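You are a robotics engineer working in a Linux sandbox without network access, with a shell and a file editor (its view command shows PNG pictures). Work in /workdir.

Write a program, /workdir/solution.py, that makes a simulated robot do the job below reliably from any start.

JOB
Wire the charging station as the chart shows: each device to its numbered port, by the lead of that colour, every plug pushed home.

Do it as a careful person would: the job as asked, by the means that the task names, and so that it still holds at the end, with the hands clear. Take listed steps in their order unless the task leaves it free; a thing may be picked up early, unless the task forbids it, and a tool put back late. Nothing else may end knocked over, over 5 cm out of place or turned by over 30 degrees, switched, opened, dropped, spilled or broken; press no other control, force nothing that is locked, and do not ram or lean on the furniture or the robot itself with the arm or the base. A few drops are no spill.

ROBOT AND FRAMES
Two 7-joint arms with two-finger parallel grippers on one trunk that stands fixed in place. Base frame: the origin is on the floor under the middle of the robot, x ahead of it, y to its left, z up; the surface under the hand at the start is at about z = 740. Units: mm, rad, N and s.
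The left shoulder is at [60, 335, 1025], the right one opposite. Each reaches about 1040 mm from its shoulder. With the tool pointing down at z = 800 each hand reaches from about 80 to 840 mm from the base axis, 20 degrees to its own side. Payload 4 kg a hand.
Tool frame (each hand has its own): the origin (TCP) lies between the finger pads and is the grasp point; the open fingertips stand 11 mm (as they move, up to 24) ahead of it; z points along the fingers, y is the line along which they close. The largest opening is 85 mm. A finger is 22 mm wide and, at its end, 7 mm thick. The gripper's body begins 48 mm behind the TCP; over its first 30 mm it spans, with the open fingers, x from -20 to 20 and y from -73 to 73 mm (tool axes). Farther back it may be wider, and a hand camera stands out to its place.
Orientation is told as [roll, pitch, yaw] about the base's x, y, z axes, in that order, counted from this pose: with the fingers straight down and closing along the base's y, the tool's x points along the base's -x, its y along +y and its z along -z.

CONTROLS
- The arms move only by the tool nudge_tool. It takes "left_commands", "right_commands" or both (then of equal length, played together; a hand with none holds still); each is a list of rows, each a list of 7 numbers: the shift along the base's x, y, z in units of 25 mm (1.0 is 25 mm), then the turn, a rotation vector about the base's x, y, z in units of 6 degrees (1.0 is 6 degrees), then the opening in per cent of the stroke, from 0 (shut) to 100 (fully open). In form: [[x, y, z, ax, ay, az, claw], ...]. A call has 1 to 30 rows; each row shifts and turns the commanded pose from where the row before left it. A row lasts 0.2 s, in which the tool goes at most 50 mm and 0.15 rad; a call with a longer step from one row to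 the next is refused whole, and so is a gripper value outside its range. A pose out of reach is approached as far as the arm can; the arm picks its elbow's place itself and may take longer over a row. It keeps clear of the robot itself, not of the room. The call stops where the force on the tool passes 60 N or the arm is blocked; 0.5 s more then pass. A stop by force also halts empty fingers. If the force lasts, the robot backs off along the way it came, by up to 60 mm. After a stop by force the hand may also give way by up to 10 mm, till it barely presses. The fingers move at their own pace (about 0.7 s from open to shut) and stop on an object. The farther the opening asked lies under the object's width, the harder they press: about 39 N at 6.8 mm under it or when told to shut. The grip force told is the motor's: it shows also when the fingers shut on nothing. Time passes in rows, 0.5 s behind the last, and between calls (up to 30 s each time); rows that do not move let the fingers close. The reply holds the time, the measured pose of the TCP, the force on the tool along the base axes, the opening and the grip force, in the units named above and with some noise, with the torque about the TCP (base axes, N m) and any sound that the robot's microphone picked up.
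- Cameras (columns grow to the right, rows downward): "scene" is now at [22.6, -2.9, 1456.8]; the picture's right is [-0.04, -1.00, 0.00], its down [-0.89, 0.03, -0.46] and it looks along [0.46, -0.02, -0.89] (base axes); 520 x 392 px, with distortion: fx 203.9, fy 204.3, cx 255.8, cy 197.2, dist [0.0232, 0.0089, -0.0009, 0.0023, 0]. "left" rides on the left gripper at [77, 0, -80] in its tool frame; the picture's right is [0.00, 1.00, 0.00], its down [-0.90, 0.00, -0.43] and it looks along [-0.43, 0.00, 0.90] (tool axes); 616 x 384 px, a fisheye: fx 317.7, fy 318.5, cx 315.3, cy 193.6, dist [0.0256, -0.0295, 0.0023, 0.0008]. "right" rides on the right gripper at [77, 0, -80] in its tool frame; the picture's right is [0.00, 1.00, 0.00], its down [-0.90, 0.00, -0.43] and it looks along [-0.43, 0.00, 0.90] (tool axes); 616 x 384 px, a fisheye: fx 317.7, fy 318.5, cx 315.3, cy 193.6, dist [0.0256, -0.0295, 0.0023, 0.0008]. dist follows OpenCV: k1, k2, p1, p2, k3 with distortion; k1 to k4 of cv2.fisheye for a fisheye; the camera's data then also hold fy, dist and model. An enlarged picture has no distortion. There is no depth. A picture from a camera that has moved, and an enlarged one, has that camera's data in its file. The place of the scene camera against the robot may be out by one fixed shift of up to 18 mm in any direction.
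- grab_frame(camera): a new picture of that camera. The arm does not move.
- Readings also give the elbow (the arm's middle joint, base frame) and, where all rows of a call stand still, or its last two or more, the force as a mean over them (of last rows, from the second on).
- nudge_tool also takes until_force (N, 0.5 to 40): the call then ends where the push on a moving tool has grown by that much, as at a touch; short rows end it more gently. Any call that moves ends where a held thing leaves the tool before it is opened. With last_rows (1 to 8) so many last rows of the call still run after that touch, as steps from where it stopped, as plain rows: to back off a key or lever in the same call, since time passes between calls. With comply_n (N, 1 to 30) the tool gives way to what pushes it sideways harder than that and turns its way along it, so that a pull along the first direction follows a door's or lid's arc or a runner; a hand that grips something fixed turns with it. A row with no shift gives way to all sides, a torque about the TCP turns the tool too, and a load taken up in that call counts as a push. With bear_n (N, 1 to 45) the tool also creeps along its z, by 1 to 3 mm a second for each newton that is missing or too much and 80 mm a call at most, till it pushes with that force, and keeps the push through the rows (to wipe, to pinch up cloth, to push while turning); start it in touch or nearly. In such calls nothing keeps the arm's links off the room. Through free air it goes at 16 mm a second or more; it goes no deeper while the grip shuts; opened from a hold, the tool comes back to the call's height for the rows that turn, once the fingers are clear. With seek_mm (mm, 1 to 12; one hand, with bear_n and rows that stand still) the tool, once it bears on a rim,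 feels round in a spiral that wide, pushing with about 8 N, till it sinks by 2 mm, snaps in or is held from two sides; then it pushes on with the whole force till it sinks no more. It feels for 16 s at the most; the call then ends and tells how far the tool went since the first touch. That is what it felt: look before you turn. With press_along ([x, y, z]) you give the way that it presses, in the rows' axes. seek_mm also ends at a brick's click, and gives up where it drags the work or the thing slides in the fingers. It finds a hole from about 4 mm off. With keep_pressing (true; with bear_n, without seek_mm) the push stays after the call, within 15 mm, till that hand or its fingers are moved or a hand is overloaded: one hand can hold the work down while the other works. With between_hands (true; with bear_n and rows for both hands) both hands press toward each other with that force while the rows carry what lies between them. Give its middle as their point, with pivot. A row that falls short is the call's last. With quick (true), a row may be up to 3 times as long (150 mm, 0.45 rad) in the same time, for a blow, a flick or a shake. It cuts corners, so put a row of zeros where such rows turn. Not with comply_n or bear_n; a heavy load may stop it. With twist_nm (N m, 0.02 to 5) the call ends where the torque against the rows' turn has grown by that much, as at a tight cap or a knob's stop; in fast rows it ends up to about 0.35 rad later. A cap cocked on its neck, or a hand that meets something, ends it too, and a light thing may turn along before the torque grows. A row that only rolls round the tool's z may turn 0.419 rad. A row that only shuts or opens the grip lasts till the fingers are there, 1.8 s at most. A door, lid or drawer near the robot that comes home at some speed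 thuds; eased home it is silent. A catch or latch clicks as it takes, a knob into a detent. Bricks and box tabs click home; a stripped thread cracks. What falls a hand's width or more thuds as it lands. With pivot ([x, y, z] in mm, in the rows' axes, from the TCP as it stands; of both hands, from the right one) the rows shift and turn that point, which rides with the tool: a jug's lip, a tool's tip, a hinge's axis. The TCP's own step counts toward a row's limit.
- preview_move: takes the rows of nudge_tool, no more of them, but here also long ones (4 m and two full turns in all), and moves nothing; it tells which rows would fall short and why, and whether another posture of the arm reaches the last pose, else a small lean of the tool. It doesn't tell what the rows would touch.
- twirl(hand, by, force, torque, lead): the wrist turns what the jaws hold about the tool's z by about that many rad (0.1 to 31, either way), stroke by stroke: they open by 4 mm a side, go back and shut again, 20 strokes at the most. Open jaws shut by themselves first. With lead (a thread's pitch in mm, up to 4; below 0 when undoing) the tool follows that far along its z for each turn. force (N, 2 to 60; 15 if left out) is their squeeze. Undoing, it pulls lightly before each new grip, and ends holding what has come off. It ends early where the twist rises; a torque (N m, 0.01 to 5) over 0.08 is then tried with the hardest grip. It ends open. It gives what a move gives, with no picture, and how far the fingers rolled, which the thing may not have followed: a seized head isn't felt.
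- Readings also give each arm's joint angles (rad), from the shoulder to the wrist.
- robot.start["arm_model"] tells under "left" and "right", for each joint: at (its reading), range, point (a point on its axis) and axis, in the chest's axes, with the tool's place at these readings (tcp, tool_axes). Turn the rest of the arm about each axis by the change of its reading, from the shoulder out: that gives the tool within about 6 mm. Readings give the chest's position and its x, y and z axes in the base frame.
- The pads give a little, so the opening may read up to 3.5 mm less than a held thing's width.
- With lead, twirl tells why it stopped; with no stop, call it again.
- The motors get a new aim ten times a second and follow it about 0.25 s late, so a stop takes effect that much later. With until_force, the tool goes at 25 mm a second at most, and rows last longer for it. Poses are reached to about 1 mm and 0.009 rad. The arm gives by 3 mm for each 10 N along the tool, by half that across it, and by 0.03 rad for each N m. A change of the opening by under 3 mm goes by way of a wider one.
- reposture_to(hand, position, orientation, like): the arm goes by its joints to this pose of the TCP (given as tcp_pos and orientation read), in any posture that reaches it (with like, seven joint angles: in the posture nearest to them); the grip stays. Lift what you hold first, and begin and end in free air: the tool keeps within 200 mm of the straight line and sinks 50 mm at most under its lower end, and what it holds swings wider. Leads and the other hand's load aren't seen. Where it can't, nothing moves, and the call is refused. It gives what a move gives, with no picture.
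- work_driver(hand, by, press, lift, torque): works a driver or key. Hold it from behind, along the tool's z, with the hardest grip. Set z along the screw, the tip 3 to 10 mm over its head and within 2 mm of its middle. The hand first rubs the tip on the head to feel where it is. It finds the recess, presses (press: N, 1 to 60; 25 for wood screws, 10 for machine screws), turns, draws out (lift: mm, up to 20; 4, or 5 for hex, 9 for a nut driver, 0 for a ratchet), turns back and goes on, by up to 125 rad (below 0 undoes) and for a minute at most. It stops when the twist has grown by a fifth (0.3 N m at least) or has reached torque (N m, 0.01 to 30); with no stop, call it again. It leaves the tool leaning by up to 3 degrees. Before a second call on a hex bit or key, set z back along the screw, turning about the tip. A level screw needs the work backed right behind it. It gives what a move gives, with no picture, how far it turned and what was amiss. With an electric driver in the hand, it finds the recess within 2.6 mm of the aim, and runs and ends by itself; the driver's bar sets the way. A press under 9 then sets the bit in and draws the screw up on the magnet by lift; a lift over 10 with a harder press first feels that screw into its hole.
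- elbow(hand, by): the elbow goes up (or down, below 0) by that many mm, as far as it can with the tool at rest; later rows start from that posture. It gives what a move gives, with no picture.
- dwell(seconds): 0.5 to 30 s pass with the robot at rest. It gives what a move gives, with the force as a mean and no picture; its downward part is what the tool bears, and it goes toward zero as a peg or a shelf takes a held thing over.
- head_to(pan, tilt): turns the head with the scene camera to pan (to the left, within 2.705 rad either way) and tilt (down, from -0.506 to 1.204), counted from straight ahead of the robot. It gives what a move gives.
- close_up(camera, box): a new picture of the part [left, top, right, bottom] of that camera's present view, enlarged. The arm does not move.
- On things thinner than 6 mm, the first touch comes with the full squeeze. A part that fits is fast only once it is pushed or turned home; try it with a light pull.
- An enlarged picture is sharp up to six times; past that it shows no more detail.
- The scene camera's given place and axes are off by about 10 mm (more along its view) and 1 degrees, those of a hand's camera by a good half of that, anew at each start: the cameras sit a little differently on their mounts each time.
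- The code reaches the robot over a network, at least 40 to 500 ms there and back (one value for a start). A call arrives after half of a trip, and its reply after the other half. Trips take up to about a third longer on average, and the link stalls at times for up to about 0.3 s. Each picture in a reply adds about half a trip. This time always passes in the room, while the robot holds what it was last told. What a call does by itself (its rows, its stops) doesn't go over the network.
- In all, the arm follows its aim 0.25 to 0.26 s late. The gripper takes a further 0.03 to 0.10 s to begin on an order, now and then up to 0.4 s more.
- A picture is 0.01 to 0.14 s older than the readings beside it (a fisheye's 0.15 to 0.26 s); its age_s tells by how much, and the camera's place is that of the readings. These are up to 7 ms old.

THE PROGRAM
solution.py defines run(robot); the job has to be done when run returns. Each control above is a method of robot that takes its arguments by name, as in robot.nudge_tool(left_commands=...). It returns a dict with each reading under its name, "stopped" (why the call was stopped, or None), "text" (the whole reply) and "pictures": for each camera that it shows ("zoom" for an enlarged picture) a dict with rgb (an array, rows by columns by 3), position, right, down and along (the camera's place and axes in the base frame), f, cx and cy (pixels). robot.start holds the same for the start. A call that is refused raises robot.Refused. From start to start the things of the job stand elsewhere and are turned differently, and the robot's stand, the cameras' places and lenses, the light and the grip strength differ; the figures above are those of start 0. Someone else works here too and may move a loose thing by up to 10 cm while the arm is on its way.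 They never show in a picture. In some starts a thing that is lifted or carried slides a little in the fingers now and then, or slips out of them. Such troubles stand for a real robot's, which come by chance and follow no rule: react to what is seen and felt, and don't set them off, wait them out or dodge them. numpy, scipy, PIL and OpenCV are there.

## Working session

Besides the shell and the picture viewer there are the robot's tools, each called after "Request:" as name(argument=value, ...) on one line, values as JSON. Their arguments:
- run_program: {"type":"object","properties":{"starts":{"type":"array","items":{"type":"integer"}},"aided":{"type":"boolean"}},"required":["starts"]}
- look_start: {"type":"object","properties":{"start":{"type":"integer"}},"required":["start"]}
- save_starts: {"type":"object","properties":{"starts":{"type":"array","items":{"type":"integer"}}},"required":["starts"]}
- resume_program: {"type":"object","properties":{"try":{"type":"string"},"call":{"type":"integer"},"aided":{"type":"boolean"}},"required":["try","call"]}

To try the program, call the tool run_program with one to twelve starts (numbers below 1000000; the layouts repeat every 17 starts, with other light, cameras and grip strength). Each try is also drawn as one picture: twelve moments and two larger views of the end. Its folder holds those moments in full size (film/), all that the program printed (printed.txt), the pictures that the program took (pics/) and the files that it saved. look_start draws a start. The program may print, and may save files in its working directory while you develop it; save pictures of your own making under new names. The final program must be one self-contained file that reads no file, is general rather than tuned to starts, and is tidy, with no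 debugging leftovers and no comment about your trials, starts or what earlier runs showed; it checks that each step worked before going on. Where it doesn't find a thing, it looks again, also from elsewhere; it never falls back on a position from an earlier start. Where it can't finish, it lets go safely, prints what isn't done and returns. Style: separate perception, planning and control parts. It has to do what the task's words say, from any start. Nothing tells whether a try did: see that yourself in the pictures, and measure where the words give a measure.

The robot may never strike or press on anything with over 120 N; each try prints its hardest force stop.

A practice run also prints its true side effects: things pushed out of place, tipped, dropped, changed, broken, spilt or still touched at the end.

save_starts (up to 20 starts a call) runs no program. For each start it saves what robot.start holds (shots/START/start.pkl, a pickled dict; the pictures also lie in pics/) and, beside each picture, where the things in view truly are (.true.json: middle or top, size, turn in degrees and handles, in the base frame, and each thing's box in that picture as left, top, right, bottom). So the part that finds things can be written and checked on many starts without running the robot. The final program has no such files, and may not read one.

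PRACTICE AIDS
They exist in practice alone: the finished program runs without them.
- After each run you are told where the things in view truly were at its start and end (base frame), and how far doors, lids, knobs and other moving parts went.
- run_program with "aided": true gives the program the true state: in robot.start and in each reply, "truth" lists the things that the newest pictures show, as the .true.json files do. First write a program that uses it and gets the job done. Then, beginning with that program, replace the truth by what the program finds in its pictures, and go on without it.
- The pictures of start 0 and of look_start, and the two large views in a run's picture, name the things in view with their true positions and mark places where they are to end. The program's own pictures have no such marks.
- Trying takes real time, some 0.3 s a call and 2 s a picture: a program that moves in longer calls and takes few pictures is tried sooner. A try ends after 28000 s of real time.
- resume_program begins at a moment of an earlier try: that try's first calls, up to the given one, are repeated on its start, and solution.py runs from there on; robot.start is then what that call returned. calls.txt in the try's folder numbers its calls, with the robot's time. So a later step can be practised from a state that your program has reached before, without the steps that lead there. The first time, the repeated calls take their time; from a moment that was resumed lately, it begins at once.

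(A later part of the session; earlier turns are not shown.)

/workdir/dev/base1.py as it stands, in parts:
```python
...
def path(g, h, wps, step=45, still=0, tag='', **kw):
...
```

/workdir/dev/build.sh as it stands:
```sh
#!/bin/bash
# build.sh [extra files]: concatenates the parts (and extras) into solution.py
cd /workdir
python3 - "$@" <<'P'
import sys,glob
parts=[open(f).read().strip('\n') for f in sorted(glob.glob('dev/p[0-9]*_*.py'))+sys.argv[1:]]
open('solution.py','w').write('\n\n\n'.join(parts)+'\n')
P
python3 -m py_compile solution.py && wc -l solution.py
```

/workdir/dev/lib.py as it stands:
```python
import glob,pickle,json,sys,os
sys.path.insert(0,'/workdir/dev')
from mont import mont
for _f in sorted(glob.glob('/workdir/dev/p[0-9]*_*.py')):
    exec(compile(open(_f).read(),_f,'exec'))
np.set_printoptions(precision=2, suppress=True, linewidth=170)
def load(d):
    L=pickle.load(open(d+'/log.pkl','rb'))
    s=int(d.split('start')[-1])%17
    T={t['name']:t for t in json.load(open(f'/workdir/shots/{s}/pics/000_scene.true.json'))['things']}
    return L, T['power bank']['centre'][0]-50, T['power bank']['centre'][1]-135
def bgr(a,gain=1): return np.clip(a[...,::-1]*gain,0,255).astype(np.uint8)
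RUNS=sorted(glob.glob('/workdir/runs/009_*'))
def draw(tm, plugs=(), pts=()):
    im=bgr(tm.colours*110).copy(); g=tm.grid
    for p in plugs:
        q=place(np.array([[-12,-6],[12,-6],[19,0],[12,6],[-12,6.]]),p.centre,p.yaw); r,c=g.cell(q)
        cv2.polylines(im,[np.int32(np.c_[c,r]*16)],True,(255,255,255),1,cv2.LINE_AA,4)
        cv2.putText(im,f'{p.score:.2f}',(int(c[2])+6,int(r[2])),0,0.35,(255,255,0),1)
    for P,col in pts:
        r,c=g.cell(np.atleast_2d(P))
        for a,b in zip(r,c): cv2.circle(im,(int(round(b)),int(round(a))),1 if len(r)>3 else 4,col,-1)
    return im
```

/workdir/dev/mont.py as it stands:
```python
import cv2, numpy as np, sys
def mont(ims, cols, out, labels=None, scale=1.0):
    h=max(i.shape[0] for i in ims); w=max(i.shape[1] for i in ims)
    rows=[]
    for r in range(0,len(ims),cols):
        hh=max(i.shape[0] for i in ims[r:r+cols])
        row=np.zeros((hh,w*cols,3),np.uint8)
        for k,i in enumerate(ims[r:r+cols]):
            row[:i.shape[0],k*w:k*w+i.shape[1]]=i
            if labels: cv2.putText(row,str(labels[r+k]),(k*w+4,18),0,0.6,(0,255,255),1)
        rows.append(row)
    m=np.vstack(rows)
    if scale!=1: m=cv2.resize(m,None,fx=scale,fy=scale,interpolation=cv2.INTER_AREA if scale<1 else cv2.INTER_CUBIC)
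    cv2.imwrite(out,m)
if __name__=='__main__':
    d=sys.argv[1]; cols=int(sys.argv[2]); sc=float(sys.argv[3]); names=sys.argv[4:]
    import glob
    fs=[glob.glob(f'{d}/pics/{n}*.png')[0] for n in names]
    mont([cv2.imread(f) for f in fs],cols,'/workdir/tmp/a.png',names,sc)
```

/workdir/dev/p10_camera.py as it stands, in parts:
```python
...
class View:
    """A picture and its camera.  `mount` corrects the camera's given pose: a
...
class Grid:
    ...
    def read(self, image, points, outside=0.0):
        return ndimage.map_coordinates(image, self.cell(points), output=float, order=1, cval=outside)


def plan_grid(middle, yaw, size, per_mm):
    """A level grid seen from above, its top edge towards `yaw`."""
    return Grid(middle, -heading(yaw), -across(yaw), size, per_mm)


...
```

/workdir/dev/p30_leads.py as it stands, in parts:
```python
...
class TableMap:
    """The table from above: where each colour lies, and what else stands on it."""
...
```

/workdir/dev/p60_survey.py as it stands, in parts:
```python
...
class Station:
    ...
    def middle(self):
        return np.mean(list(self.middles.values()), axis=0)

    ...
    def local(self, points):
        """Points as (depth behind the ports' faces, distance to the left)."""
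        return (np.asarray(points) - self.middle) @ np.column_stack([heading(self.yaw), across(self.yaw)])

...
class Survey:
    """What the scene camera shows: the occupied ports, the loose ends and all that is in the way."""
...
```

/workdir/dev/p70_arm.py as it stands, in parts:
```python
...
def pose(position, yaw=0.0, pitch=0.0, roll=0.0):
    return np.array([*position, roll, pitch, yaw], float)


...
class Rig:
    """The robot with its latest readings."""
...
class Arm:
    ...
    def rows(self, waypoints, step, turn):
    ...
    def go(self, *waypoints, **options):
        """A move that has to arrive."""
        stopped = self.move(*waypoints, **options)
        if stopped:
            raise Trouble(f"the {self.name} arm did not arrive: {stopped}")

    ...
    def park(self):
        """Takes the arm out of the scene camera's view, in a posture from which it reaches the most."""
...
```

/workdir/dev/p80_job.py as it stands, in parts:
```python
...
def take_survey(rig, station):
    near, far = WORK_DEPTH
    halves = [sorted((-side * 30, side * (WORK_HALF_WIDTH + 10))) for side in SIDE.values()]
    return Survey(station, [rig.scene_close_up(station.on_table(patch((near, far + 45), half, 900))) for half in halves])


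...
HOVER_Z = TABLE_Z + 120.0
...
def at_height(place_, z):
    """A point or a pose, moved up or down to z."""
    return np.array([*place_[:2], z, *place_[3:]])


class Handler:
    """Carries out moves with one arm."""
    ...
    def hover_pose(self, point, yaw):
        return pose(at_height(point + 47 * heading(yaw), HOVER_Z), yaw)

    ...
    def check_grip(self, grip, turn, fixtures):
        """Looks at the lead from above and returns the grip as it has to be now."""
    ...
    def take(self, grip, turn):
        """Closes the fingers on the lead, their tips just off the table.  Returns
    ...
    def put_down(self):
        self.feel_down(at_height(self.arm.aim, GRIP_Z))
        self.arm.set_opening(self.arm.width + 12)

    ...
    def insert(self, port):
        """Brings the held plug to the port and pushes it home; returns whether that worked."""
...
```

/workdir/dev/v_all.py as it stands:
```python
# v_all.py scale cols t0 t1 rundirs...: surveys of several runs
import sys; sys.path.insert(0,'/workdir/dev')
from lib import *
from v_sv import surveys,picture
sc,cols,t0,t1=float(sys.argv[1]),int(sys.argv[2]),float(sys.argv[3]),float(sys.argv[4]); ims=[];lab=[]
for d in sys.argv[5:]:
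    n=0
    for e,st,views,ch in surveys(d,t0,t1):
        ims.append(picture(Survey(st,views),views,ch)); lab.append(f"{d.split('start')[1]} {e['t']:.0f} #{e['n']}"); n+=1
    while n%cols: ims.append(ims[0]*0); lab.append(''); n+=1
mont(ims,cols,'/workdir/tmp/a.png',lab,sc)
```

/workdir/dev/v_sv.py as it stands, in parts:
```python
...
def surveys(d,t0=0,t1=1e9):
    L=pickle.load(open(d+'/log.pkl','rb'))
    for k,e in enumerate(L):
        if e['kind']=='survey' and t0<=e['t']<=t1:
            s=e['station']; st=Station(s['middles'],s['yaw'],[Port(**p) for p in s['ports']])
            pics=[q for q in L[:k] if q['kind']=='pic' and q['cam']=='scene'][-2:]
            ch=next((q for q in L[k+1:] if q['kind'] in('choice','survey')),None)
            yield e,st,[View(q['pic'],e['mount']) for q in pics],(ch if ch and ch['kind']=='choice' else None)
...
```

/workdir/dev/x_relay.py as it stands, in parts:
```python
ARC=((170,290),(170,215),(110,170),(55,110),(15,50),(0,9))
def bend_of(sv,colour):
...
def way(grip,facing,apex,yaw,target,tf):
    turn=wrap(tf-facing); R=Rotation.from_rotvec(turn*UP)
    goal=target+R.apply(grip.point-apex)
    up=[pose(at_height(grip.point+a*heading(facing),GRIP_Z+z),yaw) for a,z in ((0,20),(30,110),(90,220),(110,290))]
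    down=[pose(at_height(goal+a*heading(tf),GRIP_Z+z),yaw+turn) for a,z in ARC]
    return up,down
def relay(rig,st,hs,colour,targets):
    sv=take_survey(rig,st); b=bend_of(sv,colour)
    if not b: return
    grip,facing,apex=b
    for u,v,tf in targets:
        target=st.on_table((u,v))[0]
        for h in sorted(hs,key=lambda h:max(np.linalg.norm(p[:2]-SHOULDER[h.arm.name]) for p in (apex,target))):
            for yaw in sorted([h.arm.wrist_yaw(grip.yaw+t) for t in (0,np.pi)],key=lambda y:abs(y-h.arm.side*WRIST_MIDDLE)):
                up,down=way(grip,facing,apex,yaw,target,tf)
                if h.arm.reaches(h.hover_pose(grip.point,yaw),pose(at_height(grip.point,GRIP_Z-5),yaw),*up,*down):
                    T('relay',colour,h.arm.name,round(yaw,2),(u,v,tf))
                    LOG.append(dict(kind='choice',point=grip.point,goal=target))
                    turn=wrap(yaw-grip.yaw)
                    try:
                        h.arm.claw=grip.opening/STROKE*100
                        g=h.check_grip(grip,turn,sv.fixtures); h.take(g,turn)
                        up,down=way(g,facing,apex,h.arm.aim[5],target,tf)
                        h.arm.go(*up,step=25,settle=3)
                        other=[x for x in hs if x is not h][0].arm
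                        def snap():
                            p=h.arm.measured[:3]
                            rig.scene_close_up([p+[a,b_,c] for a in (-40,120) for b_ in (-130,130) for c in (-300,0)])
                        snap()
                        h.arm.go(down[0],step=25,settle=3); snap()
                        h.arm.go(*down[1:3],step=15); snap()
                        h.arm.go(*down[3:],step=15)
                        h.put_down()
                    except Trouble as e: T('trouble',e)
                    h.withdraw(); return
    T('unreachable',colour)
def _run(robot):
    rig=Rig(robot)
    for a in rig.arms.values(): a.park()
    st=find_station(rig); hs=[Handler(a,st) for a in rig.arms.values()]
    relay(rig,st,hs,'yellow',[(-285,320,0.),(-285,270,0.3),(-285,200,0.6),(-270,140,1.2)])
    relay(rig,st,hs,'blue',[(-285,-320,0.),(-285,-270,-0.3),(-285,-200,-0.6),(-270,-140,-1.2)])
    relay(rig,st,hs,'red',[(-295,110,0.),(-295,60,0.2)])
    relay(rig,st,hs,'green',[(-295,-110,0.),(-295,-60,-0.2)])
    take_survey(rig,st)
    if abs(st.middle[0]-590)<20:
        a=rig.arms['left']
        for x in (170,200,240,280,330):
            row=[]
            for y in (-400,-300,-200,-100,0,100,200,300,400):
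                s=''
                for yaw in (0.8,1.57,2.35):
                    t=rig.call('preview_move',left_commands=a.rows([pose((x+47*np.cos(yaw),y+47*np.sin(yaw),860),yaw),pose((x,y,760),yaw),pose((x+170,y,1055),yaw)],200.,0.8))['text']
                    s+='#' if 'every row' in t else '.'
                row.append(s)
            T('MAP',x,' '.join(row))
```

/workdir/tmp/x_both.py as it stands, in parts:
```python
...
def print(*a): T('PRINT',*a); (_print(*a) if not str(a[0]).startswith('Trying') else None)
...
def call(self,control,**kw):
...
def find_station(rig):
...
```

View /workdir/tmp/a.png

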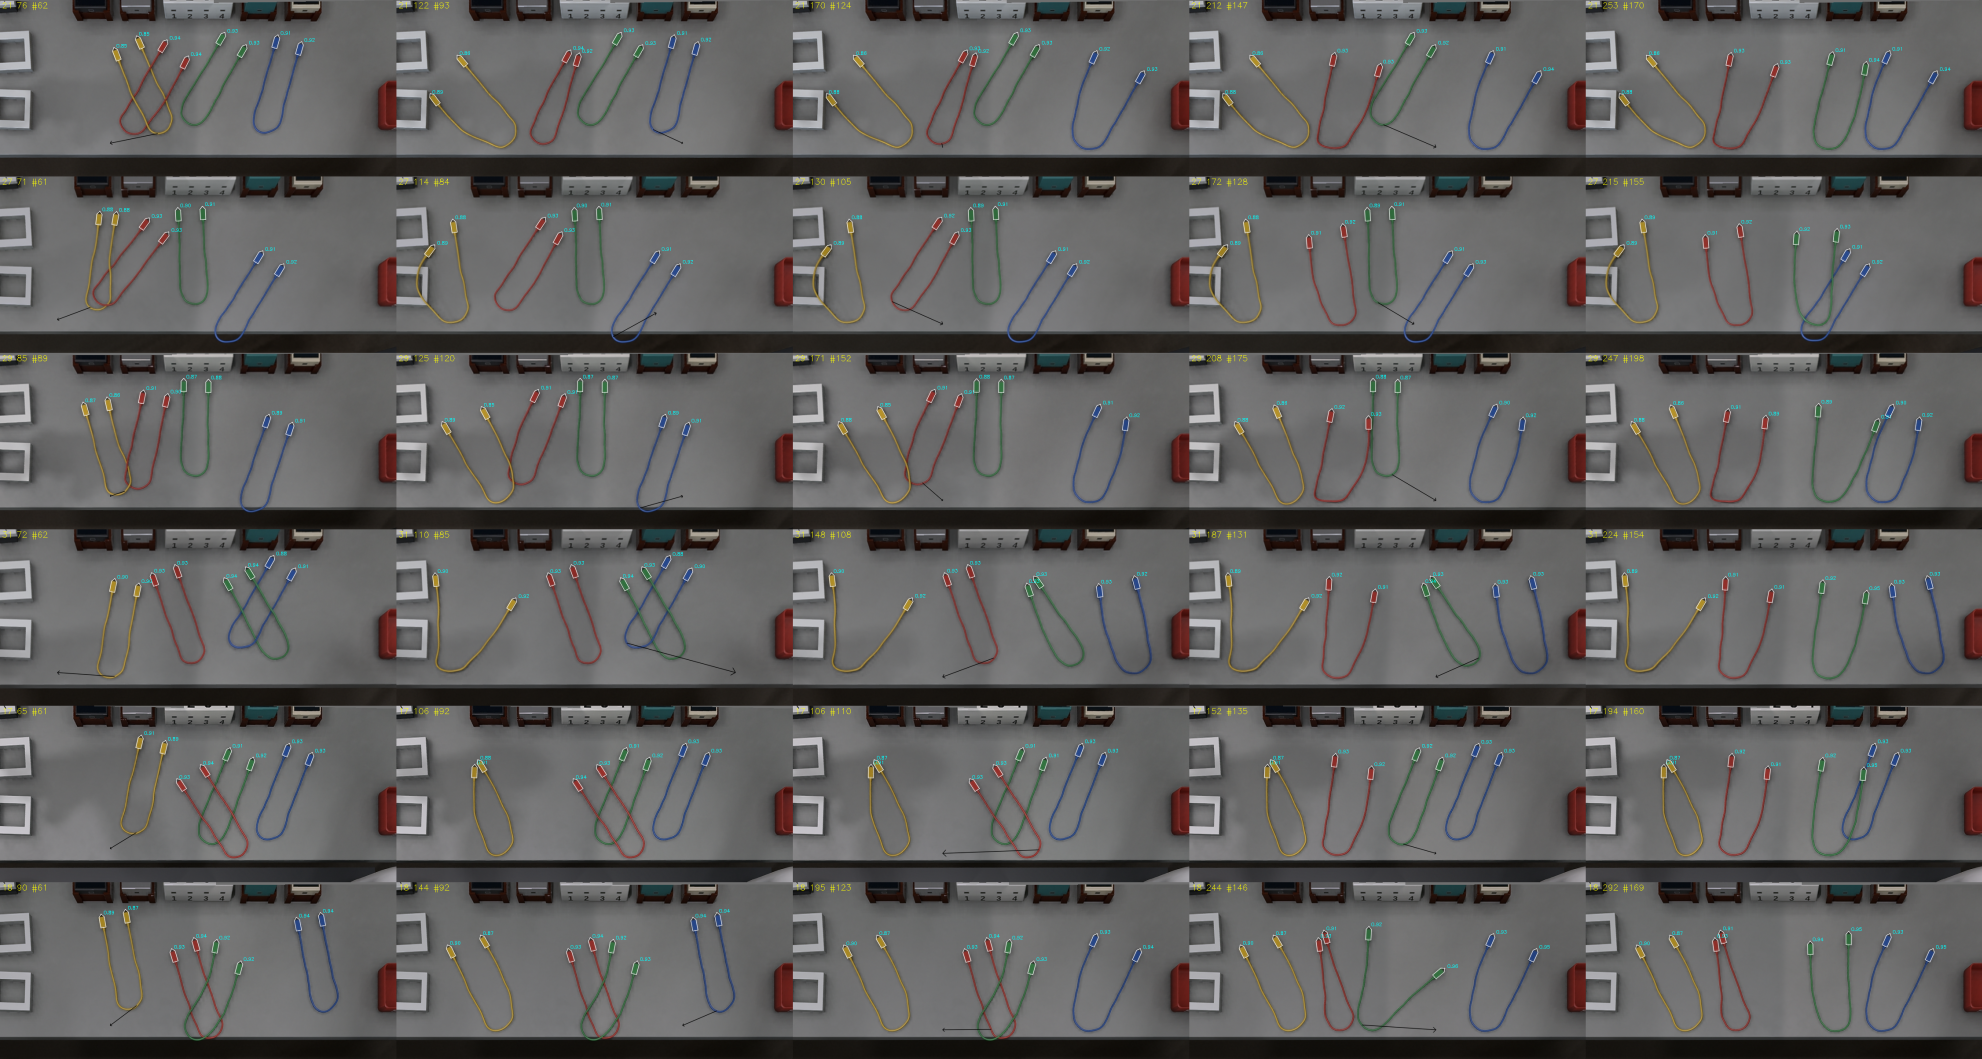

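```bash
cd /workdir; cat > tmp/t5.py <<'E'
import sys; sys.path.insert(0,'/workdir/dev')
from lib import *
ims=[];lab=[]
for d,t0,t1 in (('17',70,104),('31',75,108),('18',200,240),('21',80,120)):
    L=pickle.load(open(f'/workdir/runs/019_start{d}/log.pkl','rb'))
    for e in L:
        if e['kind']=='pic' and t0<e['t']<t1:
            a=bgr(e['pic']['rgb'],1.2); s=440/max(a.shape[:2]); a=cv2.resize(a,None,fx=s,fy=s)
            ims.append(np.pad(a,((0,441-a.shape[0]),(0,441-a.shape[1]),(0,0)))); lab.append(f"{d} {e['t']:.0f}")
mont(ims,4,'/workdir/tmp/a.png',lab,0.8)
E
python3 tmp/t5.py; awk '$1>=65 && $1<=106' runs/019_start17/log.txt | cut -c1-140 | grep -v preview
```

```text
  65.3    #58 r [322.1, -539.6, 989.5] [0.005, 0.026, -0.595] F [-0.3, -0.1, -0.3] w 85.4  
  65.3 find_station {'left': array([489.04, -59.87, 768.02]), 'right': array([489.84, -60.1 , 768.03])} -0.0011 r[ 0.02 18.    0.  ] r[  0.1
  65.3 take_survey #61 ........ r[-109  -15]32 r[-141   38]33 y[-44 133]-13 y[-56  78]-13 g[ -94 -119]-19 g[-72 -65]-22 b[ -83 -252]-21 b[ -
  65.3 bend yellow 111 0 [-248  140] 0.17 1.85
  65.3 relay yellow left 1.85 (-285, 200, 0.6)
  72.2    #71 l [229.0, 127.4, 858.9] [0.003, -0.002, 1.846] F [-0.4, 0.1, -0.7] w 13.7  
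  72.2 check_grip [0.83 0.21 0.  ] 0.00 open 14.0
  74.2    #73 l [243.7, 83.4, 802.8] [0.003, -0.004, 1.845] F [-0.6, 0.1, 0.4] w 13.7  
  76.0    #74 l [242.8, 82.4, 773.9] [0.002, -0.002, 1.846] F [0.0, -0.1, 0.1] w 13.7 3 
  78.3    #75 l [242.9, 82.1, 764.4] [0.003, 0.0, 1.845] F [0.5, 0.7, 0.7] w 13.7 3 stopped in row 8 (left hand): FORCE
  79.2    #76 l [240.7, 81.1, 765.1] [0.003, 0.0, 1.846] F [0.0, 0.3, -0.2] w 13.7  
  81.0    #77 l [240.7, 81.0, 765.2] [0.003, 0.0, 1.846] F [-0.2, -0.9, -0.2] w 2.4  
  85.0    #78 l [349.2, 98.8, 1054.8] [0.003, 0.0, 1.846] F [0.1, -0.5, -0.2] w 2.4  
  87.7    #80 l [344.9, 237.2, 1054.2] [0.0, 0.0, 2.28] F [0.5, 1.3, -0.3] w 2.4  
  90.7    #82 l [296.1, 203.2, 934.2] [0.0, 0.0, 2.28] F [0.1, 0.3, 0.6] w 2.4  
  94.3    #84 l [204.1, 141.8, 773.3] [0.0, 0.0, 2.281] F [0.7, -0.3, 0.6] w 2.4  
  96.5    #85 l [204.9, 141.0, 765.1] [0.0, 0.0, 2.28] F [-0.4, 0.3, 0.1] w 2.4 3 stopped in row 8 (left hand): FORCE
  98.0    #86 l [204.9, 140.9, 765.1] [0.0, 0.0, 2.28] F [-0.1, -0.3, 0.6] w 14.4  
  99.6    #87 l [204.4, 141.3, 786.8] [0.002, 0.0, 2.28] F [0.0, -0.4, 0.2] w 14.4 3 
 101.2    #88 l [204.5, 141.2, 787.0] [0.0, 0.0, 2.28] F [1.1, -0.3, -0.6] w 46.3  
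 102.5    #89 l [204.5, 140.8, 860.3] [0.002, 0.001, 2.28] F [-0.5, 0.7, -0.1] w 46.3  
 105.9    #90 l [320.1, 541.4, 989.6] [-0.005, -0.002, 0.607] F [1.0, 1.0, -0.1] w 46.3  
 105.9 take_survey #92 ........ r[-141   38]33 r[-109  -15]32 y[-111  273]-2 y[-98 256]31 g[ -94 -119]-18 g[-72 -65]-22 b[ -83 -252]-21 b[ -
 105.9 bend blue 111 0 [-254 -139] -0.79 -2.43
 105.9 unreachable blue
 105.9 take_survey #110 ........ r[-141   38]33 r[-109  -15]32 y[-111  273]0 y[-98 256]31 g[-72 -65]-22 g[ -94 -119]-18 b[ -83 -252]-21 b[ -
 105.9 bend red 112 0 [-287 -108] 1.06 2.63
 105.9 relay red left 2.63 (-295, 110, 0.0)
```

View /workdir/tmp/a.png

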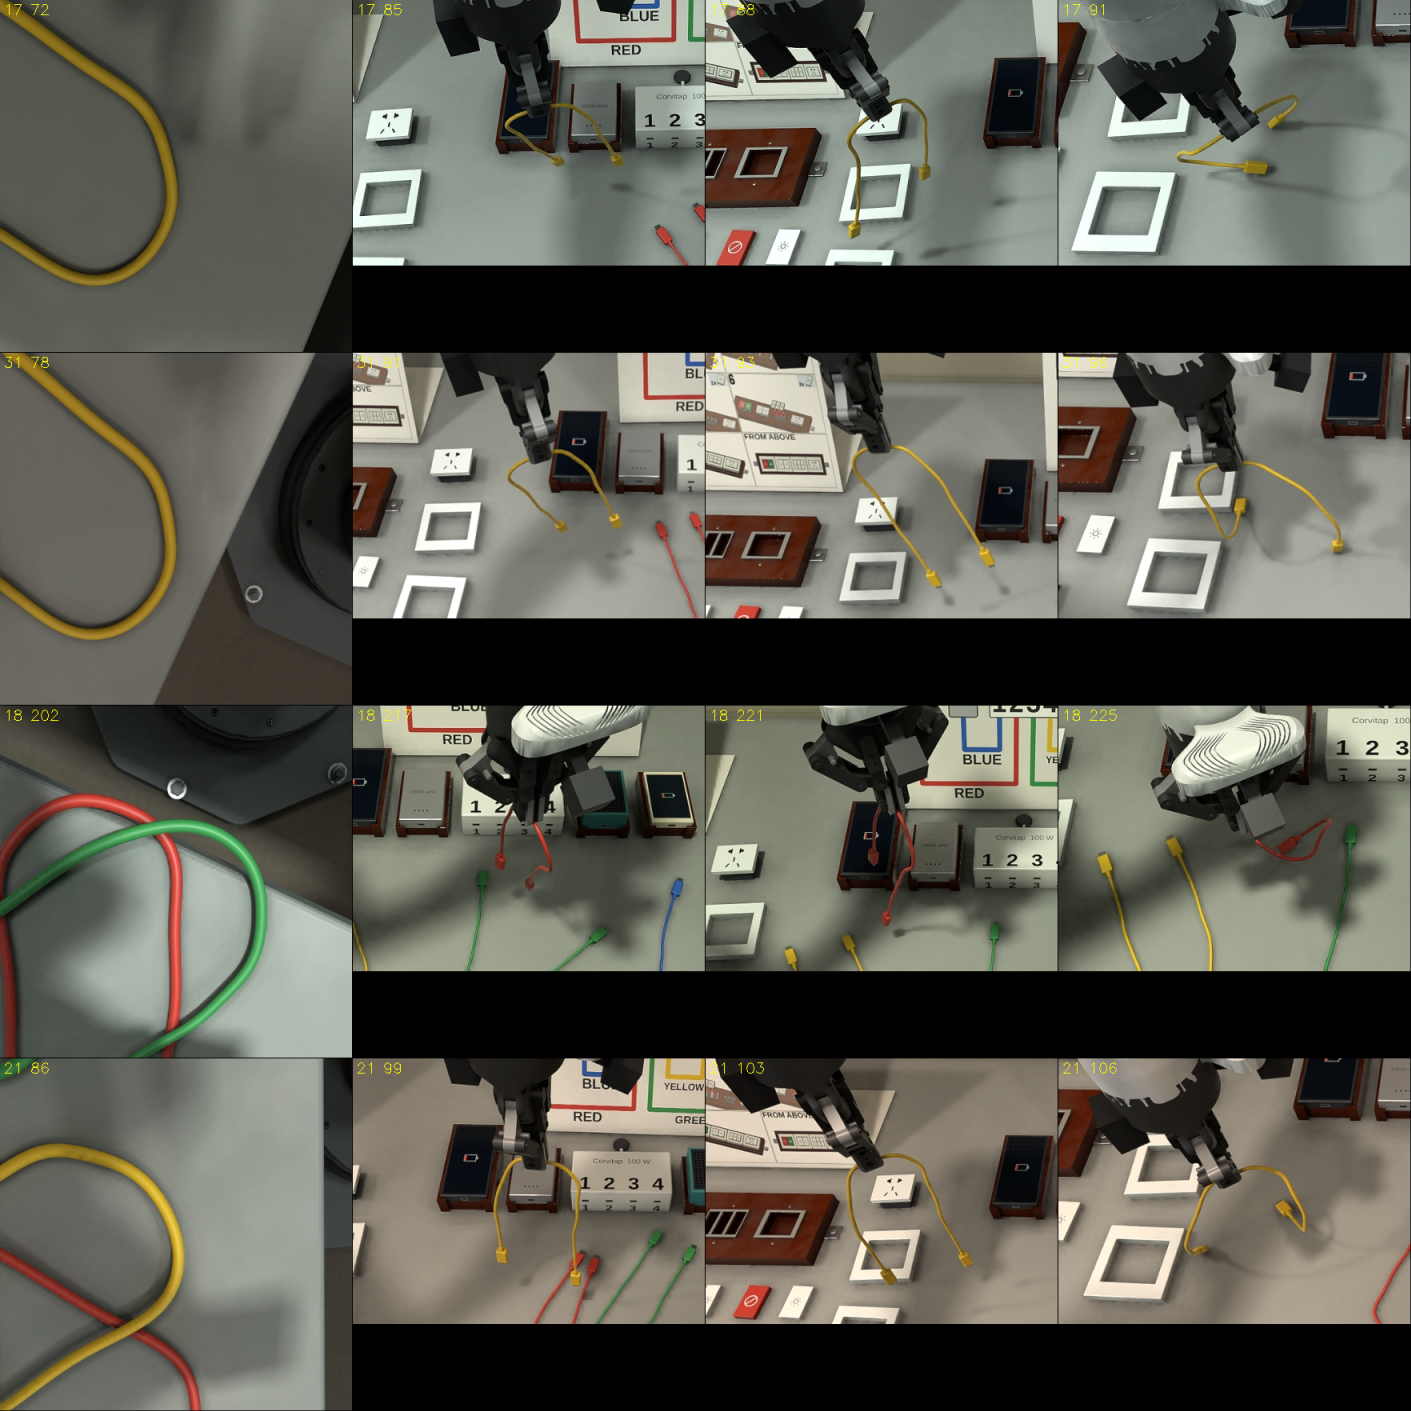

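```bash
cd /workdir; cat > tmp/t6.py <<'E'
import sys; sys.path.insert(0,'/workdir/dev')
from lib import *
from v_sv import surveys
L=pickle.load(open('/workdir/runs/019_start27/log.pkl','rb'))
e=[e for e in L if e['kind']=='pic' and 115<e['t']<125][0]; s=[q for q in L if q['kind']=='survey'][1]; c=[q for q in L if q['kind']=='choice'][1]
v=View(e['pic'],s['mounts']['right']); tm=TableMap(plan_grid(c['point'],0.51,(100,100),2.5),[v],0.45)
ims=[cv2.resize(bgr(v.rgb),(502,502)),cv2.resize(draw(tm,[],[(c['point'],(255,0,255))]),(502,502))]
ims.append(cv2.resize(np.uint8(255*np.dstack([tm.tints['blue'],tm.tints['green']+tm.tints['yellow'],tm.tints['red']+tm.tints['yellow']]).clip(0,1)),(502,502)))
mont(ims,3,'/workdir/tmp/a.png')
seen=set()
for d in sorted(glob.glob('/workdir/runs/01[678]_*')):
    k=int(d.split('start')[1])%17
    if k in seen: continue
    seen.add(k)
    e,st,views,ch=next(surveys(d)); sv=Survey(st,views)
    print(k,np.int32(st.middle[:2].round(-1)),' '.join(f"{c[0]}{len(l)}{np.int32(st.local(l[len(l)//2]))}" for c in ('yellow','red','green','blue') for l in [sv.ends[c][0].line]))
E
python3 tmp/t6.py; python3 - <<'E'
import json
for s in (15,16):
    T=json.load(open(f'/workdir/shots/{s}/pics/000_scene.true.json'))['things']
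    print(s,[(t['name'],[round(x) for x in t['centre'][:2]],round(t.get('yaw',0))) for t in T if 'plug' in t['name'] or 'bank' in t['name']])
E
```

```text
14 [ 590 -110] y111[-293  193] r112[-261   22] g110[-239 -201] b111[-216  -73]
2 [640  40] y112[-275  221] r112[-294  100] g110[-247  -90] b111[-352 -141]
5 [540 -60] y112[-356  182] r112[-261  -33] g110[-277 -181] b110[-285 -189]
7 [490 -10] y111[-276  293] r112[-262   50] g110[-257  -25] b111[-313 -255]
0 [490 -60] y111[-249  139] r112[-303  -82] g110[-260   -6] b111[-254 -139]
1 [540 -10] y112[-240  139] r112[-314  -24] g109[-297   27] b111[-253 -278]
3 [ 540 -110] y112[-253  177] r112[-266  104] g110[-266 -101] b110[-299 -255]
4 [540 -10] y112[-262   92] r112[-245  174] g110[-243    8] b111[-254 -134]
6 [490 -10] y111[-236  116] r112[-289   34] g110[-253 -167] b111[-220 -343]
8 [590 -10] y111[-294  269] r112[-220  -19] g110[-246  -89] b111[-322 -195]
9 [540 -10] y112[-234  226] r112[-272   37] g109[-275   87] b111[-294  -82]
10 [ 540 -110] y112[-258  244] r111[-238  235] g110[-246   21] b111[-324  -42]
11 [590  40] y111[-276  309] r112[-301   -2] g110[-256  -81] b111[-296 -199]
12 [540 -10] y111[-274  165] r112[-265  125] g110[-234   23] b111[-312 -104]
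13 [ 490 -110] y112[-268   57] r111[-236  -50] g110[-243  -25] b111[-251 -164]
15 [('red plug', [478, 168], -105), ('red plug', [464, 114], -105), ('blue plug', [478, -161], -118), ('blue plug', [452, -210], -118), ('yellow plug', [493, 267], -106), ('yellow plug', [478, 213], -106), ('green plug', [449, 51], -111), ('green plug', [429, -1], -111), ('power bank', [590, 175], -90)]
16 [('red plug', [500, 62], -52), ('red plug', [534, 17], -52), ('blue plug', [434, -94], -65), ('blue plug', [454, -147], -64), ('yellow plug', [520, 262], -75), ('yellow plug', [535, 208], -75), ('green plug', [510, -88], -66), ('green plug', [533, -139], -66), ('power bank', [640, 125], -90)]
```

View /workdir/tmp/a.png

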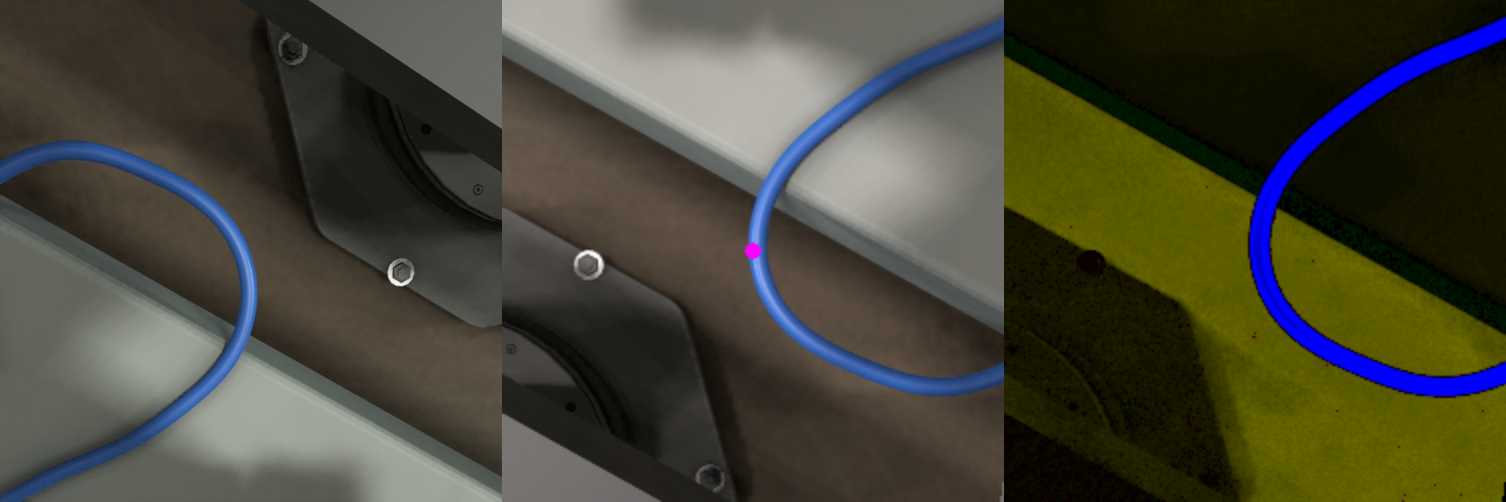

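```bash
cd /workdir; python3 - <<'E'
s=open('dev/x_relay.py').read()
s=s.replace("ARC=((170,290),(170,215),(110,170),(55,110),(15,50),(0,9))","ARC=[(260,250),(260,230),(200,208),(130,185),(70,140),(25,80),(3,30),(0,9)]")
s=s.replace("(110,290)","(110,255)")
s=s.replace("""g=h.check_grip(grip,turn,sv.fixtures); h.take(g,turn)""","""g=grip; h.arm.go(pose(at_height(grip.point,HOVER_Z),yaw)); h.take(g,turn)""")
s=s.replace("h.hover_pose(grip.point,yaw),pose","pose(at_height(grip.point,HOVER_Z),yaw),pose")
a=s.index("                        h.arm.go(*up,step=25,settle=3)"); b=s.index("                        h.put_down()")
s=s[:a]+"""                        h.arm.go(*up,down[0],step=25,settle=WAIT[0])
                        h.arm.go(*down[1:],step=WAIT[1])
"""+s[b:]
s=s[:s.index("def _run")]+'''WAIT=[8,15]
def _run(robot):
    rig=Rig(robot)
    for a in rig.arms.values(): a.park()
    st=find_station(rig); hs=[Handler(a,st) for a in rig.arms.values()]
    if st.middle[0]>620:
        a=rig.arms['left']; import re
        for z in (760,1015):
            for yaw in (0.8,1.57,2.35):
                for ang in range(-80,31,10):
                    def P(r,an=ang): return pose((60+r*np.cos(np.radians(an)),335+r*np.sin(np.radians(an)),z),yaw)
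                    out=[]
                    for rs in (np.arange(390,140,-10),np.arange(560,800,10)):
                        via=[P(400,an) for an in (np.linspace(30,ang,3))]
                        n=len(a.rows(via,900.,3.))
                        t=rig.call('preview_move',left_commands=a.rows(via+[P(r) for r in rs],900.,3.))['text']
                        m=re.search(r'rows? (\\d+)',t)
                        out.append('all' if 'every row' in t else (int(rs[max(int(m.group(1))-n-2,0)]) if m else '?', t[:90] if ang%40==0 else ''))
                    T('MAP',z,yaw,ang,out)
        return
    k=int(round((st.middle[0]+st.middle[1])/10))
    if st.middle[1]<-80: WAIT[:]=[0,25]
    relay(rig,st,hs,'yellow',[(-285,300,0.),(-285,270,0.3),(-285,200,0.6),(-270,140,1.2)])
    relay(rig,st,hs,'blue',[(-285,-320,0.),(-285,-270,-0.3),(-285,-200,-0.6),(-270,-140,-1.2)])
    for k in range(2):
        relay(rig,st,hs,'red',[(-295,110,0.),(-295,60,0.2)])
        relay(rig,st,hs,'green',[(-295,-110,0.),(-295,-60,-0.2)])
    take_survey(rig,st)
'''
open('dev/x_relay.py','w').write(s)
E
cat dev/x_trace.py dev/x_relay.py > tmp/x_both.py; dev/build.sh tmp/x_both.py
```

```text
1806 solution.py
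```

Request:
run_program(starts=[19,21,27,31,18,25], aided=true)

```text
start 19: the program ran to its end; ended at 73 s after 204 calls; force stops 0; side effects: none; picture: runs/020_start19/film.png
truly, at the start (base frame, mm): red lead middle [431.0, 156.0, 742.0]; red plug middle [548.0, 184.0, 744.0], turned -90.0 degrees; red plug middle [547.0, 128.0, 744.0], turned -90.0 degrees; blue lead middle [371.0, -118.0, 742.0]; blue plug middle [489.0, -95.0, 744.0], turned -92.0 degrees; blue plug middle [487.0, -151.0, 744.0], turned -92.0 degrees; yellow lead middle [451.0, 256.0, 742.0]; yellow plug middle [564.0, 295.0, 744.0], turned -84.0 degrees; yellow plug middle [570.0, 240.0, 744.0], turned -84.0 degrees; green lead middle [467.0, -16.0, 742.0]; green plug middle [575.0, 37.0, 744.0], turned -77.0 degrees; green plug middle [587.0, -17.0, 744.0], turned -77.0 degrees; travel speaker middle [683.0, -95.0, 775.0], turned -90.0 degrees; pocket router middle [689.0, -195.0, 768.0], turned -90.0 degrees; power bank middle [690.0, 175.0, 768.0], turned -90.0 degrees; loan phone middle [712.0, 275.0, 768.0], turned -90.0 degrees
truly, at the end (base frame, mm): red lead middle [431.0, 156.0, 742.0]; red plug middle [548.0, 184.0, 744.0], turned -90.0 degrees; red plug middle [547.0, 128.0, 744.0], turned -90.0 degrees; blue lead middle [371.0, -118.0, 742.0]; blue plug middle [489.0, -95.0, 744.0], turned -92.0 degrees; blue plug middle [487.0, -151.0, 744.0], turned -92.0 degrees; yellow lead middle [451.0, 256.0, 742.0]; yellow plug middle [564.0, 295.0, 744.0], turned -84.0 degrees; yellow plug middle [570.0, 240.0, 744.0], turned -84.0 degrees; green lead middle [467.0, -16.0, 742.0]; green plug middle [575.0, 37.0, 744.0], turned -77.0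 degrees; green plug middle [587.0, -17.0, 744.0], turned -77.0 degrees; switch module middle [396.0, 601.0, 752.0], turned -93.0 degrees; earpiece speaker middle [450.0, -560.0, 749.0], turned -90.0 degrees; switch module middle [396.0, 654.0, 752.0], turned -86.0 degrees; cover frame middle [430.0, 460.0, 747.0], turned -92.0 degrees

start 21: the program ran to its end; ended at 303 s after 175 calls; force stops 0; side effects: none; picture: runs/020_start21/film.png
truly, at the start (base frame, mm): red lead middle [354.0, 105.0, 744.0]; red plug middle [473.0, 70.0, 745.0], turned -120.0 degrees; red plug middle [436.0, 21.0, 744.0], turned -117.0 degrees; blue lead middle [363.0, -182.0, 742.0]; blue plug middle [483.0, -187.0, 744.0], turned -106.0 degrees; blue plug middle [468.0, -240.0, 744.0], turned -106.0 degrees; yellow lead middle [360.0, 102.0, 744.0]; yellow plug middle [454.0, 175.0, 744.0], turned -69.0 degrees; yellow plug middle [481.0, 122.0, 744.0], turned -66.0 degrees; green lead middle [375.0, -27.0, 742.0]; green plug middle [490.0, -61.0, 744.0], turned -120.0 degrees; green plug middle [462.0, -110.0, 744.0], turned -120.0 degrees; pocket router middle [589.0, -245.0, 768.0], turned -90.0 degrees; travel speaker middle [583.0, -145.0, 775.0], turned -90.0 degrees; power bank middle [590.0, 125.0, 768.0], turned -90.0 degrees; loan phone middle [612.0, 225.0, 768.0], turned -90.0 degrees
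truly, at the end (base frame, mm): red lead middle [326.0, 96.0, 742.0]; red plug middle [454.0, 120.0, 744.0], turned -95.0 degrees; red plug middle [428.0, 40.0, 744.0], turned -93.0 degrees; blue lead middle [318.0, -250.0, 742.0]; blue plug middle [444.0, -247.0, 744.0], turned -116.0 degrees; blue plug middle [402.0, -350.0, 744.0], turned -119.0 degrees; yellow lead middle [319.0, 237.0, 742.0]; yellow plug middle [362.0, 352.0, 744.0], turned -48.0 degrees; yellow plug middle [441.0, 284.0, 744.0], turned -52.0 degrees; green lead middle [320.0, -119.0, 742.0]; green plug middle [444.0, -86.0, 744.0], turned -95.0 degrees; green plug middle [424.0, -181.0, 744.0], turned -94.0 degrees; switch module middle [296.0, 551.0, 752.0], turned -93.0 degrees; switch module middle [296.0, 604.0, 752.0], turned -86.0 degrees; scrap tray middle [335.0, -480.0, 755.0], turned -90.0 degrees; wide rocker middle [382.0, 518.0, 744.0], turned -93.0 degrees

start 27: the program ran to its end; ended at 279 s after 176 calls; force stops 0; side effects: none; picture: runs/020_start27/film.png
truly, at the start (base frame, mm): red lead middle [363.0, 62.0, 743.0]; red plug middle [471.0, 12.0, 744.0], turned -127.0 degrees; red plug middle [439.0, -31.0, 744.0], turned -128.0 degrees; blue lead middle [281.0, -210.0, 742.0]; blue plug middle [395.0, -247.0, 744.0], turned -122.0 degrees; blue plug middle [366.0, -295.0, 744.0], turned -122.0 degrees; yellow lead middle [366.0, 111.0, 743.0]; yellow plug middle [482.0, 116.0, 744.0], turned -97.0 degrees; yellow plug middle [481.0, 79.0, 744.0], turned -99.0 degrees; green lead middle [376.0, -99.0, 742.0]; green plug middle [491.0, -65.0, 744.0], turned -87.0 degrees; green plug middle [493.0, -121.0, 744.0], turned -87.0 degrees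; travel speaker middle [583.0, -245.0, 775.0], turned -90.0 degrees; pocket router middle [589.0, -345.0, 768.0], turned -90.0 degrees; power bank middle [590.0, 25.0, 768.0], turned -90.0 degrees; loan phone middle [612.0, 125.0, 768.0], turned -90.0 degrees
truly, at the end (base frame, mm): red lead middle [265.0, 292.0, 749.0]; red plug middle [277.0, 166.0, 747.0], turned 177.0 degrees; red plug middle [253.0, 188.0, 746.0], turned -163.0 degrees; blue lead middle [305.0, -318.0, 742.0]; blue plug middle [416.0, -380.0, 744.0], turned -147.0 degrees; blue plug middle [319.0, -449.0, 744.0], turned -153.0 degrees; yellow lead middle [343.0, 206.0, 742.0]; yellow plug middle [469.0, 250.0, 744.0], turned -78.0 degrees; yellow plug middle [445.0, 198.0, 744.0], turned -70.0 degrees; green lead middle [320.0, -178.0, 742.0]; green plug middle [431.0, -130.0, 744.0], turned -94.0 degrees; green plug middle [439.0, -231.0, 744.0], turned -97.0 degrees; switch module middle [296.0, 557.0, 752.0], turned -92.0 degrees; switch module middle [296.0, 504.0, 752.0], turned -86.0 degrees; scrap tray middle [335.0, -580.0, 755.0], turned -90.0 degrees; switch module middle [296.0, 610.0, 752.0], turned -85.0 degrees

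start 31: the program ran to its end; ended at 272 s after 164 calls; force stops 0; side effects: none; picture: runs/020_start31/film.png
truly, at the start (base frame, mm): red lead middle [413.0, -76.0, 742.0]; red plug middle [514.0, -11.0, 744.0], turned -71.0 degrees; red plug middle [532.0, -64.0, 744.0], turned -71.0 degrees; blue lead middle [438.0, -239.0, 743.0]; blue plug middle [553.0, -272.0, 744.0], turned -119.0 degrees; blue plug middle [525.0, -322.0, 744.0], turned -119.0 degrees; yellow lead middle [380.0, 77.0, 742.0]; yellow plug middle [500.0, 83.0, 744.0], turned -101.0 degrees; yellow plug middle [489.0, 28.0, 744.0], turned -101.0 degrees; green lead middle [414.0, -260.0, 744.0]; green plug middle [503.0, -178.0, 745.0], turned -62.0 degrees; green plug middle [528.0, -228.0, 745.0], turned -60.0 degrees; power bank middle [640.0, 25.0, 768.0], turned -90.0 degrees; loan phone middle [662.0, 125.0, 768.0], turned -90.0 degrees; pocket router middle [639.0, -345.0, 768.0], turned -90.0 degrees; travel speaker middle [633.0, -245.0, 775.0], turned -90.0 degrees
truly, at the end (base frame, mm): red lead middle [376.0, -7.0, 742.0]; red plug middle [506.0, 19.0, 744.0], turned -92.0 degrees; red plug middle [476.0, -57.0, 744.0], turned -89.0 degrees; blue lead middle [383.0, -431.0, 742.0]; blue plug middle [488.0, -367.0, 744.0], turned -86.0 degrees; blue plug middle [506.0, -468.0, 744.0], turned -86.0 degrees; yellow lead middle [384.0, 185.0, 742.0]; yellow plug middle [511.0, 209.0, 744.0], turned -94.0 degrees; yellow plug middle [487.0, 132.0, 744.0], turned -91.0 degrees; green lead middle [370.0, -219.0, 742.0]; green plug middle [467.0, -140.0, 744.0], turned -81.0 degrees; green plug middle [499.0, -264.0, 744.0], turned -88.0 degrees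; switch module middle [346.0, 557.0, 752.0], turned -92.0 degrees; switch module middle [346.0, 504.0, 752.0], turned -86.0 degrees; switch module middle [346.0, 610.0, 752.0], turned -85.0 degrees; scrap tray middle [385.0, -580.0, 755.0], turned -90.0 degrees

start 18: the program ran to its end; ended at 356 s after 177 calls; force stops 0; side effects: none; picture: runs/020_start18/film.png
truly, at the start (base frame, mm): red lead middle [312.0, -17.0, 742.0]; red plug middle [411.0, 45.0, 744.0], turned -73.0 degrees; red plug middle [436.0, -5.0, 744.0], turned -75.0 degrees; blue lead middle [373.0, -288.0, 742.0]; blue plug middle [482.0, -238.0, 744.0], turned -79.0 degrees; blue plug middle [493.0, -293.0, 744.0], turned -79.0 degrees; yellow lead middle [379.0, 158.0, 742.0]; yellow plug middle [488.0, 207.0, 744.0], turned -79.0 degrees; yellow plug middle [499.0, 152.0, 744.0], turned -79.0 degrees; green lead middle [300.0, -34.0, 745.0]; green plug middle [431.0, -49.0, 744.0], turned -100.0 degrees; green plug middle [383.0, -102.0, 744.0], turned -105.0 degrees; travel speaker middle [583.0, -145.0, 775.0], turned -90.0 degrees; pocket router middle [589.0, -245.0, 768.0], turned -90.0 degrees; power bank middle [590.0, 125.0, 768.0], turned -90.0 degrees; loan phone middle [612.0, 225.0, 768.0], turned -90.0 degrees
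truly, at the end (base frame, mm): red lead middle [327.0, 92.0, 742.0]; red plug middle [450.0, 103.0, 744.0], turned -98.0 degrees; red plug middle [431.0, 37.0, 744.0], turned -93.0 degrees; blue lead middle [325.0, -259.0, 742.0]; blue plug middle [444.0, -279.0, 744.0], turned -121.0 degrees; blue plug middle [412.0, -345.0, 744.0], turned -119.0 degrees; yellow lead middle [324.0, 229.0, 742.0]; yellow plug middle [420.0, 312.0, 744.0], turned -64.0 degrees; yellow plug middle [437.0, 249.0, 744.0], turned -56.0 degrees; green lead middle [315.0, -117.0, 742.0]; green plug middle [421.0, -60.0, 744.0], turned -81.0 degrees; green plug middle [438.0, -142.0, 744.0], turned -86.0 degrees; switch module middle [296.0, 551.0, 752.0], turned -93.0 degrees; switch module middle [296.0, 604.0, 752.0], turned -86.0 degrees; scrap tray middle [335.0, -480.0, 755.0], turned -90.0 degrees; earpiece speaker middle [350.0, -610.0, 749.0], turned -90.0 degrees

start 25: the program ran to its end; ended at 301 s after 164 calls; force stops 0; side effects: none; picture: runs/020_start25/film.png
truly, at the start (base frame, mm): red lead middle [431.0, 30.0, 742.0]; red plug middle [510.0, 120.0, 744.0], turned -55.0 degrees; red plug middle [542.0, 75.0, 744.0], turned -55.0 degrees; blue lead middle [351.0, -201.0, 742.0]; blue plug middle [469.0, -182.0, 744.0], turned -94.0 degrees; blue plug middle [465.0, -238.0, 744.0], turned -94.0 degrees; yellow lead middle [378.0, 241.0, 742.0]; yellow plug middle [497.0, 227.0, 744.0], turned -110.0 degrees; yellow plug middle [478.0, 175.0, 744.0], turned -110.0 degrees; green lead middle [424.0, -116.0, 742.0]; green plug middle [541.0, -89.0, 744.0], turned -91.0 degrees; green plug middle [540.0, -145.0, 744.0], turned -91.0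 degrees; pocket router middle [639.0, -245.0, 768.0], turned -90.0 degrees; travel speaker middle [633.0, -145.0, 775.0], turned -90.0 degrees; power bank middle [640.0, 125.0, 768.0], turned -90.0 degrees; loan phone middle [662.0, 225.0, 768.0], turned -90.0 degrees
truly, at the end (base frame, mm): red lead middle [374.0, 94.0, 742.0]; red plug middle [504.0, 119.0, 744.0], turned -94.0 degrees; red plug middle [473.0, 32.0, 744.0], turned -95.0 degrees; blue lead middle [384.0, -334.0, 742.0]; blue plug middle [509.0, -312.0, 744.0], turned -95.0 degrees; blue plug middle [489.0, -385.0, 744.0], turned -94.0 degrees; yellow lead middle [381.0, 285.0, 742.0]; yellow plug middle [507.0, 314.0, 744.0], turned -95.0 degrees; yellow plug middle [484.0, 224.0, 744.0], turned -94.0 degrees; green lead middle [370.0, -115.0, 742.0]; green plug middle [471.0, -53.0, 744.0], turned -85.0 degrees; green plug middle [496.0, -145.0, 744.0], turned -86.0 degrees; switch module middle [346.0, 551.0, 752.0], turned -93.0 degrees; switch module middle [346.0, 604.0, 752.0], turned -86.0 degrees; scrap tray middle [385.0, -480.0, 755.0], turned -90.0 degrees; earpiece speaker middle [400.0, -610.0, 749.0], turned -90.0 degrees
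```

```bash
cd /workdir; grep MAP runs/020_start19/log.txt | sed 's/.*MAP //' | python3 -c "
import sys,ast,collections
R=collections.OrderedDict(); why=set()
for l in sys.stdin:
    z,yaw,ang,rest=l.split(' ',3); o=ast.literal_eval(rest.strip())
    R.setdefault((z,yaw),[]).append(f\"{ang}:\"+'/'.join(str(x if x=='all' else x[0]) for x in o))
    why|={x[1] for x in o if x!='all'}
for k,v in R.items(): print(k,' '.join(v))
print(list(why)[:8])"; grep -E " (bend|no bend|relay|trouble|unreachable|PRINT)|heard" runs/020_start27/log.txt | cut -c1-120; python3 dev/v_all.py 0.31 7 0 999 runs/020_start{21,27,31,18,25}
```

```text
('760', '0.8') -80:240/560 -70:240/740 -60:240/740 -50:240/740 -40:240/740 -30:240/740 -20:240/740 -10:230/740 0:230/740 10:230/740 20:230/730 30:230/730
('760', '1.57') -80:240/620 -70:240/740 -60:240/740 -50:240/740 -40:240/740 -30:240/740 -20:240/740 -10:240/740 0:240/730 10:230/740 20:230/730 30:230/730
('760', '2.35') -80:240/590 -70:240/740 -60:240/740 -50:240/740 -40:240/740 -30:240/740 -20:240/740 -10:240/740 0:240/730 10:240/730 20:240/730 30:240/730
('1015', '0.8') -80:all/680 -70:all/680 -60:all/680 -50:all/680 -40:all/670 -30:all/670 -20:all/670 -10:all/670 0:all/670 10:all/670 20:all/670 30:all/670
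('1015', '1.57') -80:all/620 -70:all/670 -60:all/670 -50:all/670 -40:all/670 -30:all/670 -20:all/670 -10:all/670 0:all/670 10:all/670 20:all/670 30:all/670
('1015', '2.35') -80:all/580 -70:all/670 -60:all/670 -50:all/670 -40:all/670 -30:all/670 -20:all/670 -10:all/670 0:all/670 10:all/670 20:all/670 30:all/670
['', 'left hand would fall short: row 23, 24, 25, 26, 27 (row 23: joint 4 at its end (1 is at th', 'left hand would fall short: row 21, 22, 23, 24, 25, 26, 27, 28 (row 21: joint 4 at its end', 'left hand would fall short: row 4, 5, 6, 7, 8, 9, 10, 11, 12, 13, 14, 15, 16, 17, 18, 19, ', 'left hand would fall short: row 7, 8, 9, 10, 11, 12, 13, 14, 15, 16, 17, 18, 19, 20, 21, 2', 'left hand would fall short: row 20, 21, 22, 23, 24, 25, 26, 27, 28 (row 20: joint 4 at its', 'left hand would fall short: row 11, 12, 13, 14, 15, 16, 17, 18, 19, 20, 21, 22, 23, 24, 25', 'left hand would fall short: row 17, 18, 19, 20, 21, 22, 23, 24, 25, 26, 27 (row 17: joint ']
  72.7 bend yellow 112 -9 [-255  247] 0.48 0.8
  72.7 relay yellow left 0.8 (-285, 300, 0.0)
 108.4 bend blue 111 0 [-324  -42] -0.96 -2.64
 108.4 relay blue right -2.64 (-270, -140, -1.2)
 154.2 bend red 111 1 [-49 331] -1.25 0.98
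 154.2 relay red left 0.98 (-295, 110, 0.0)
 191.7 bend green 110 0 [-244   22] -0.44 -2.1
 191.7 relay green right -2.1 (-295, -60, -0.2)
 227.1 bend red 36 0 [-253  389] -0.12 -1.7
 227.1 relay red left 1.44 (-295, 110, 0.0)
 235.7 trouble the fingers met something above the table
 243.0 bend green 110 0 [-299  -58] -0.28 -1.92
 243.0 relay green right -1.92 (-295, -60, -0.2)
```

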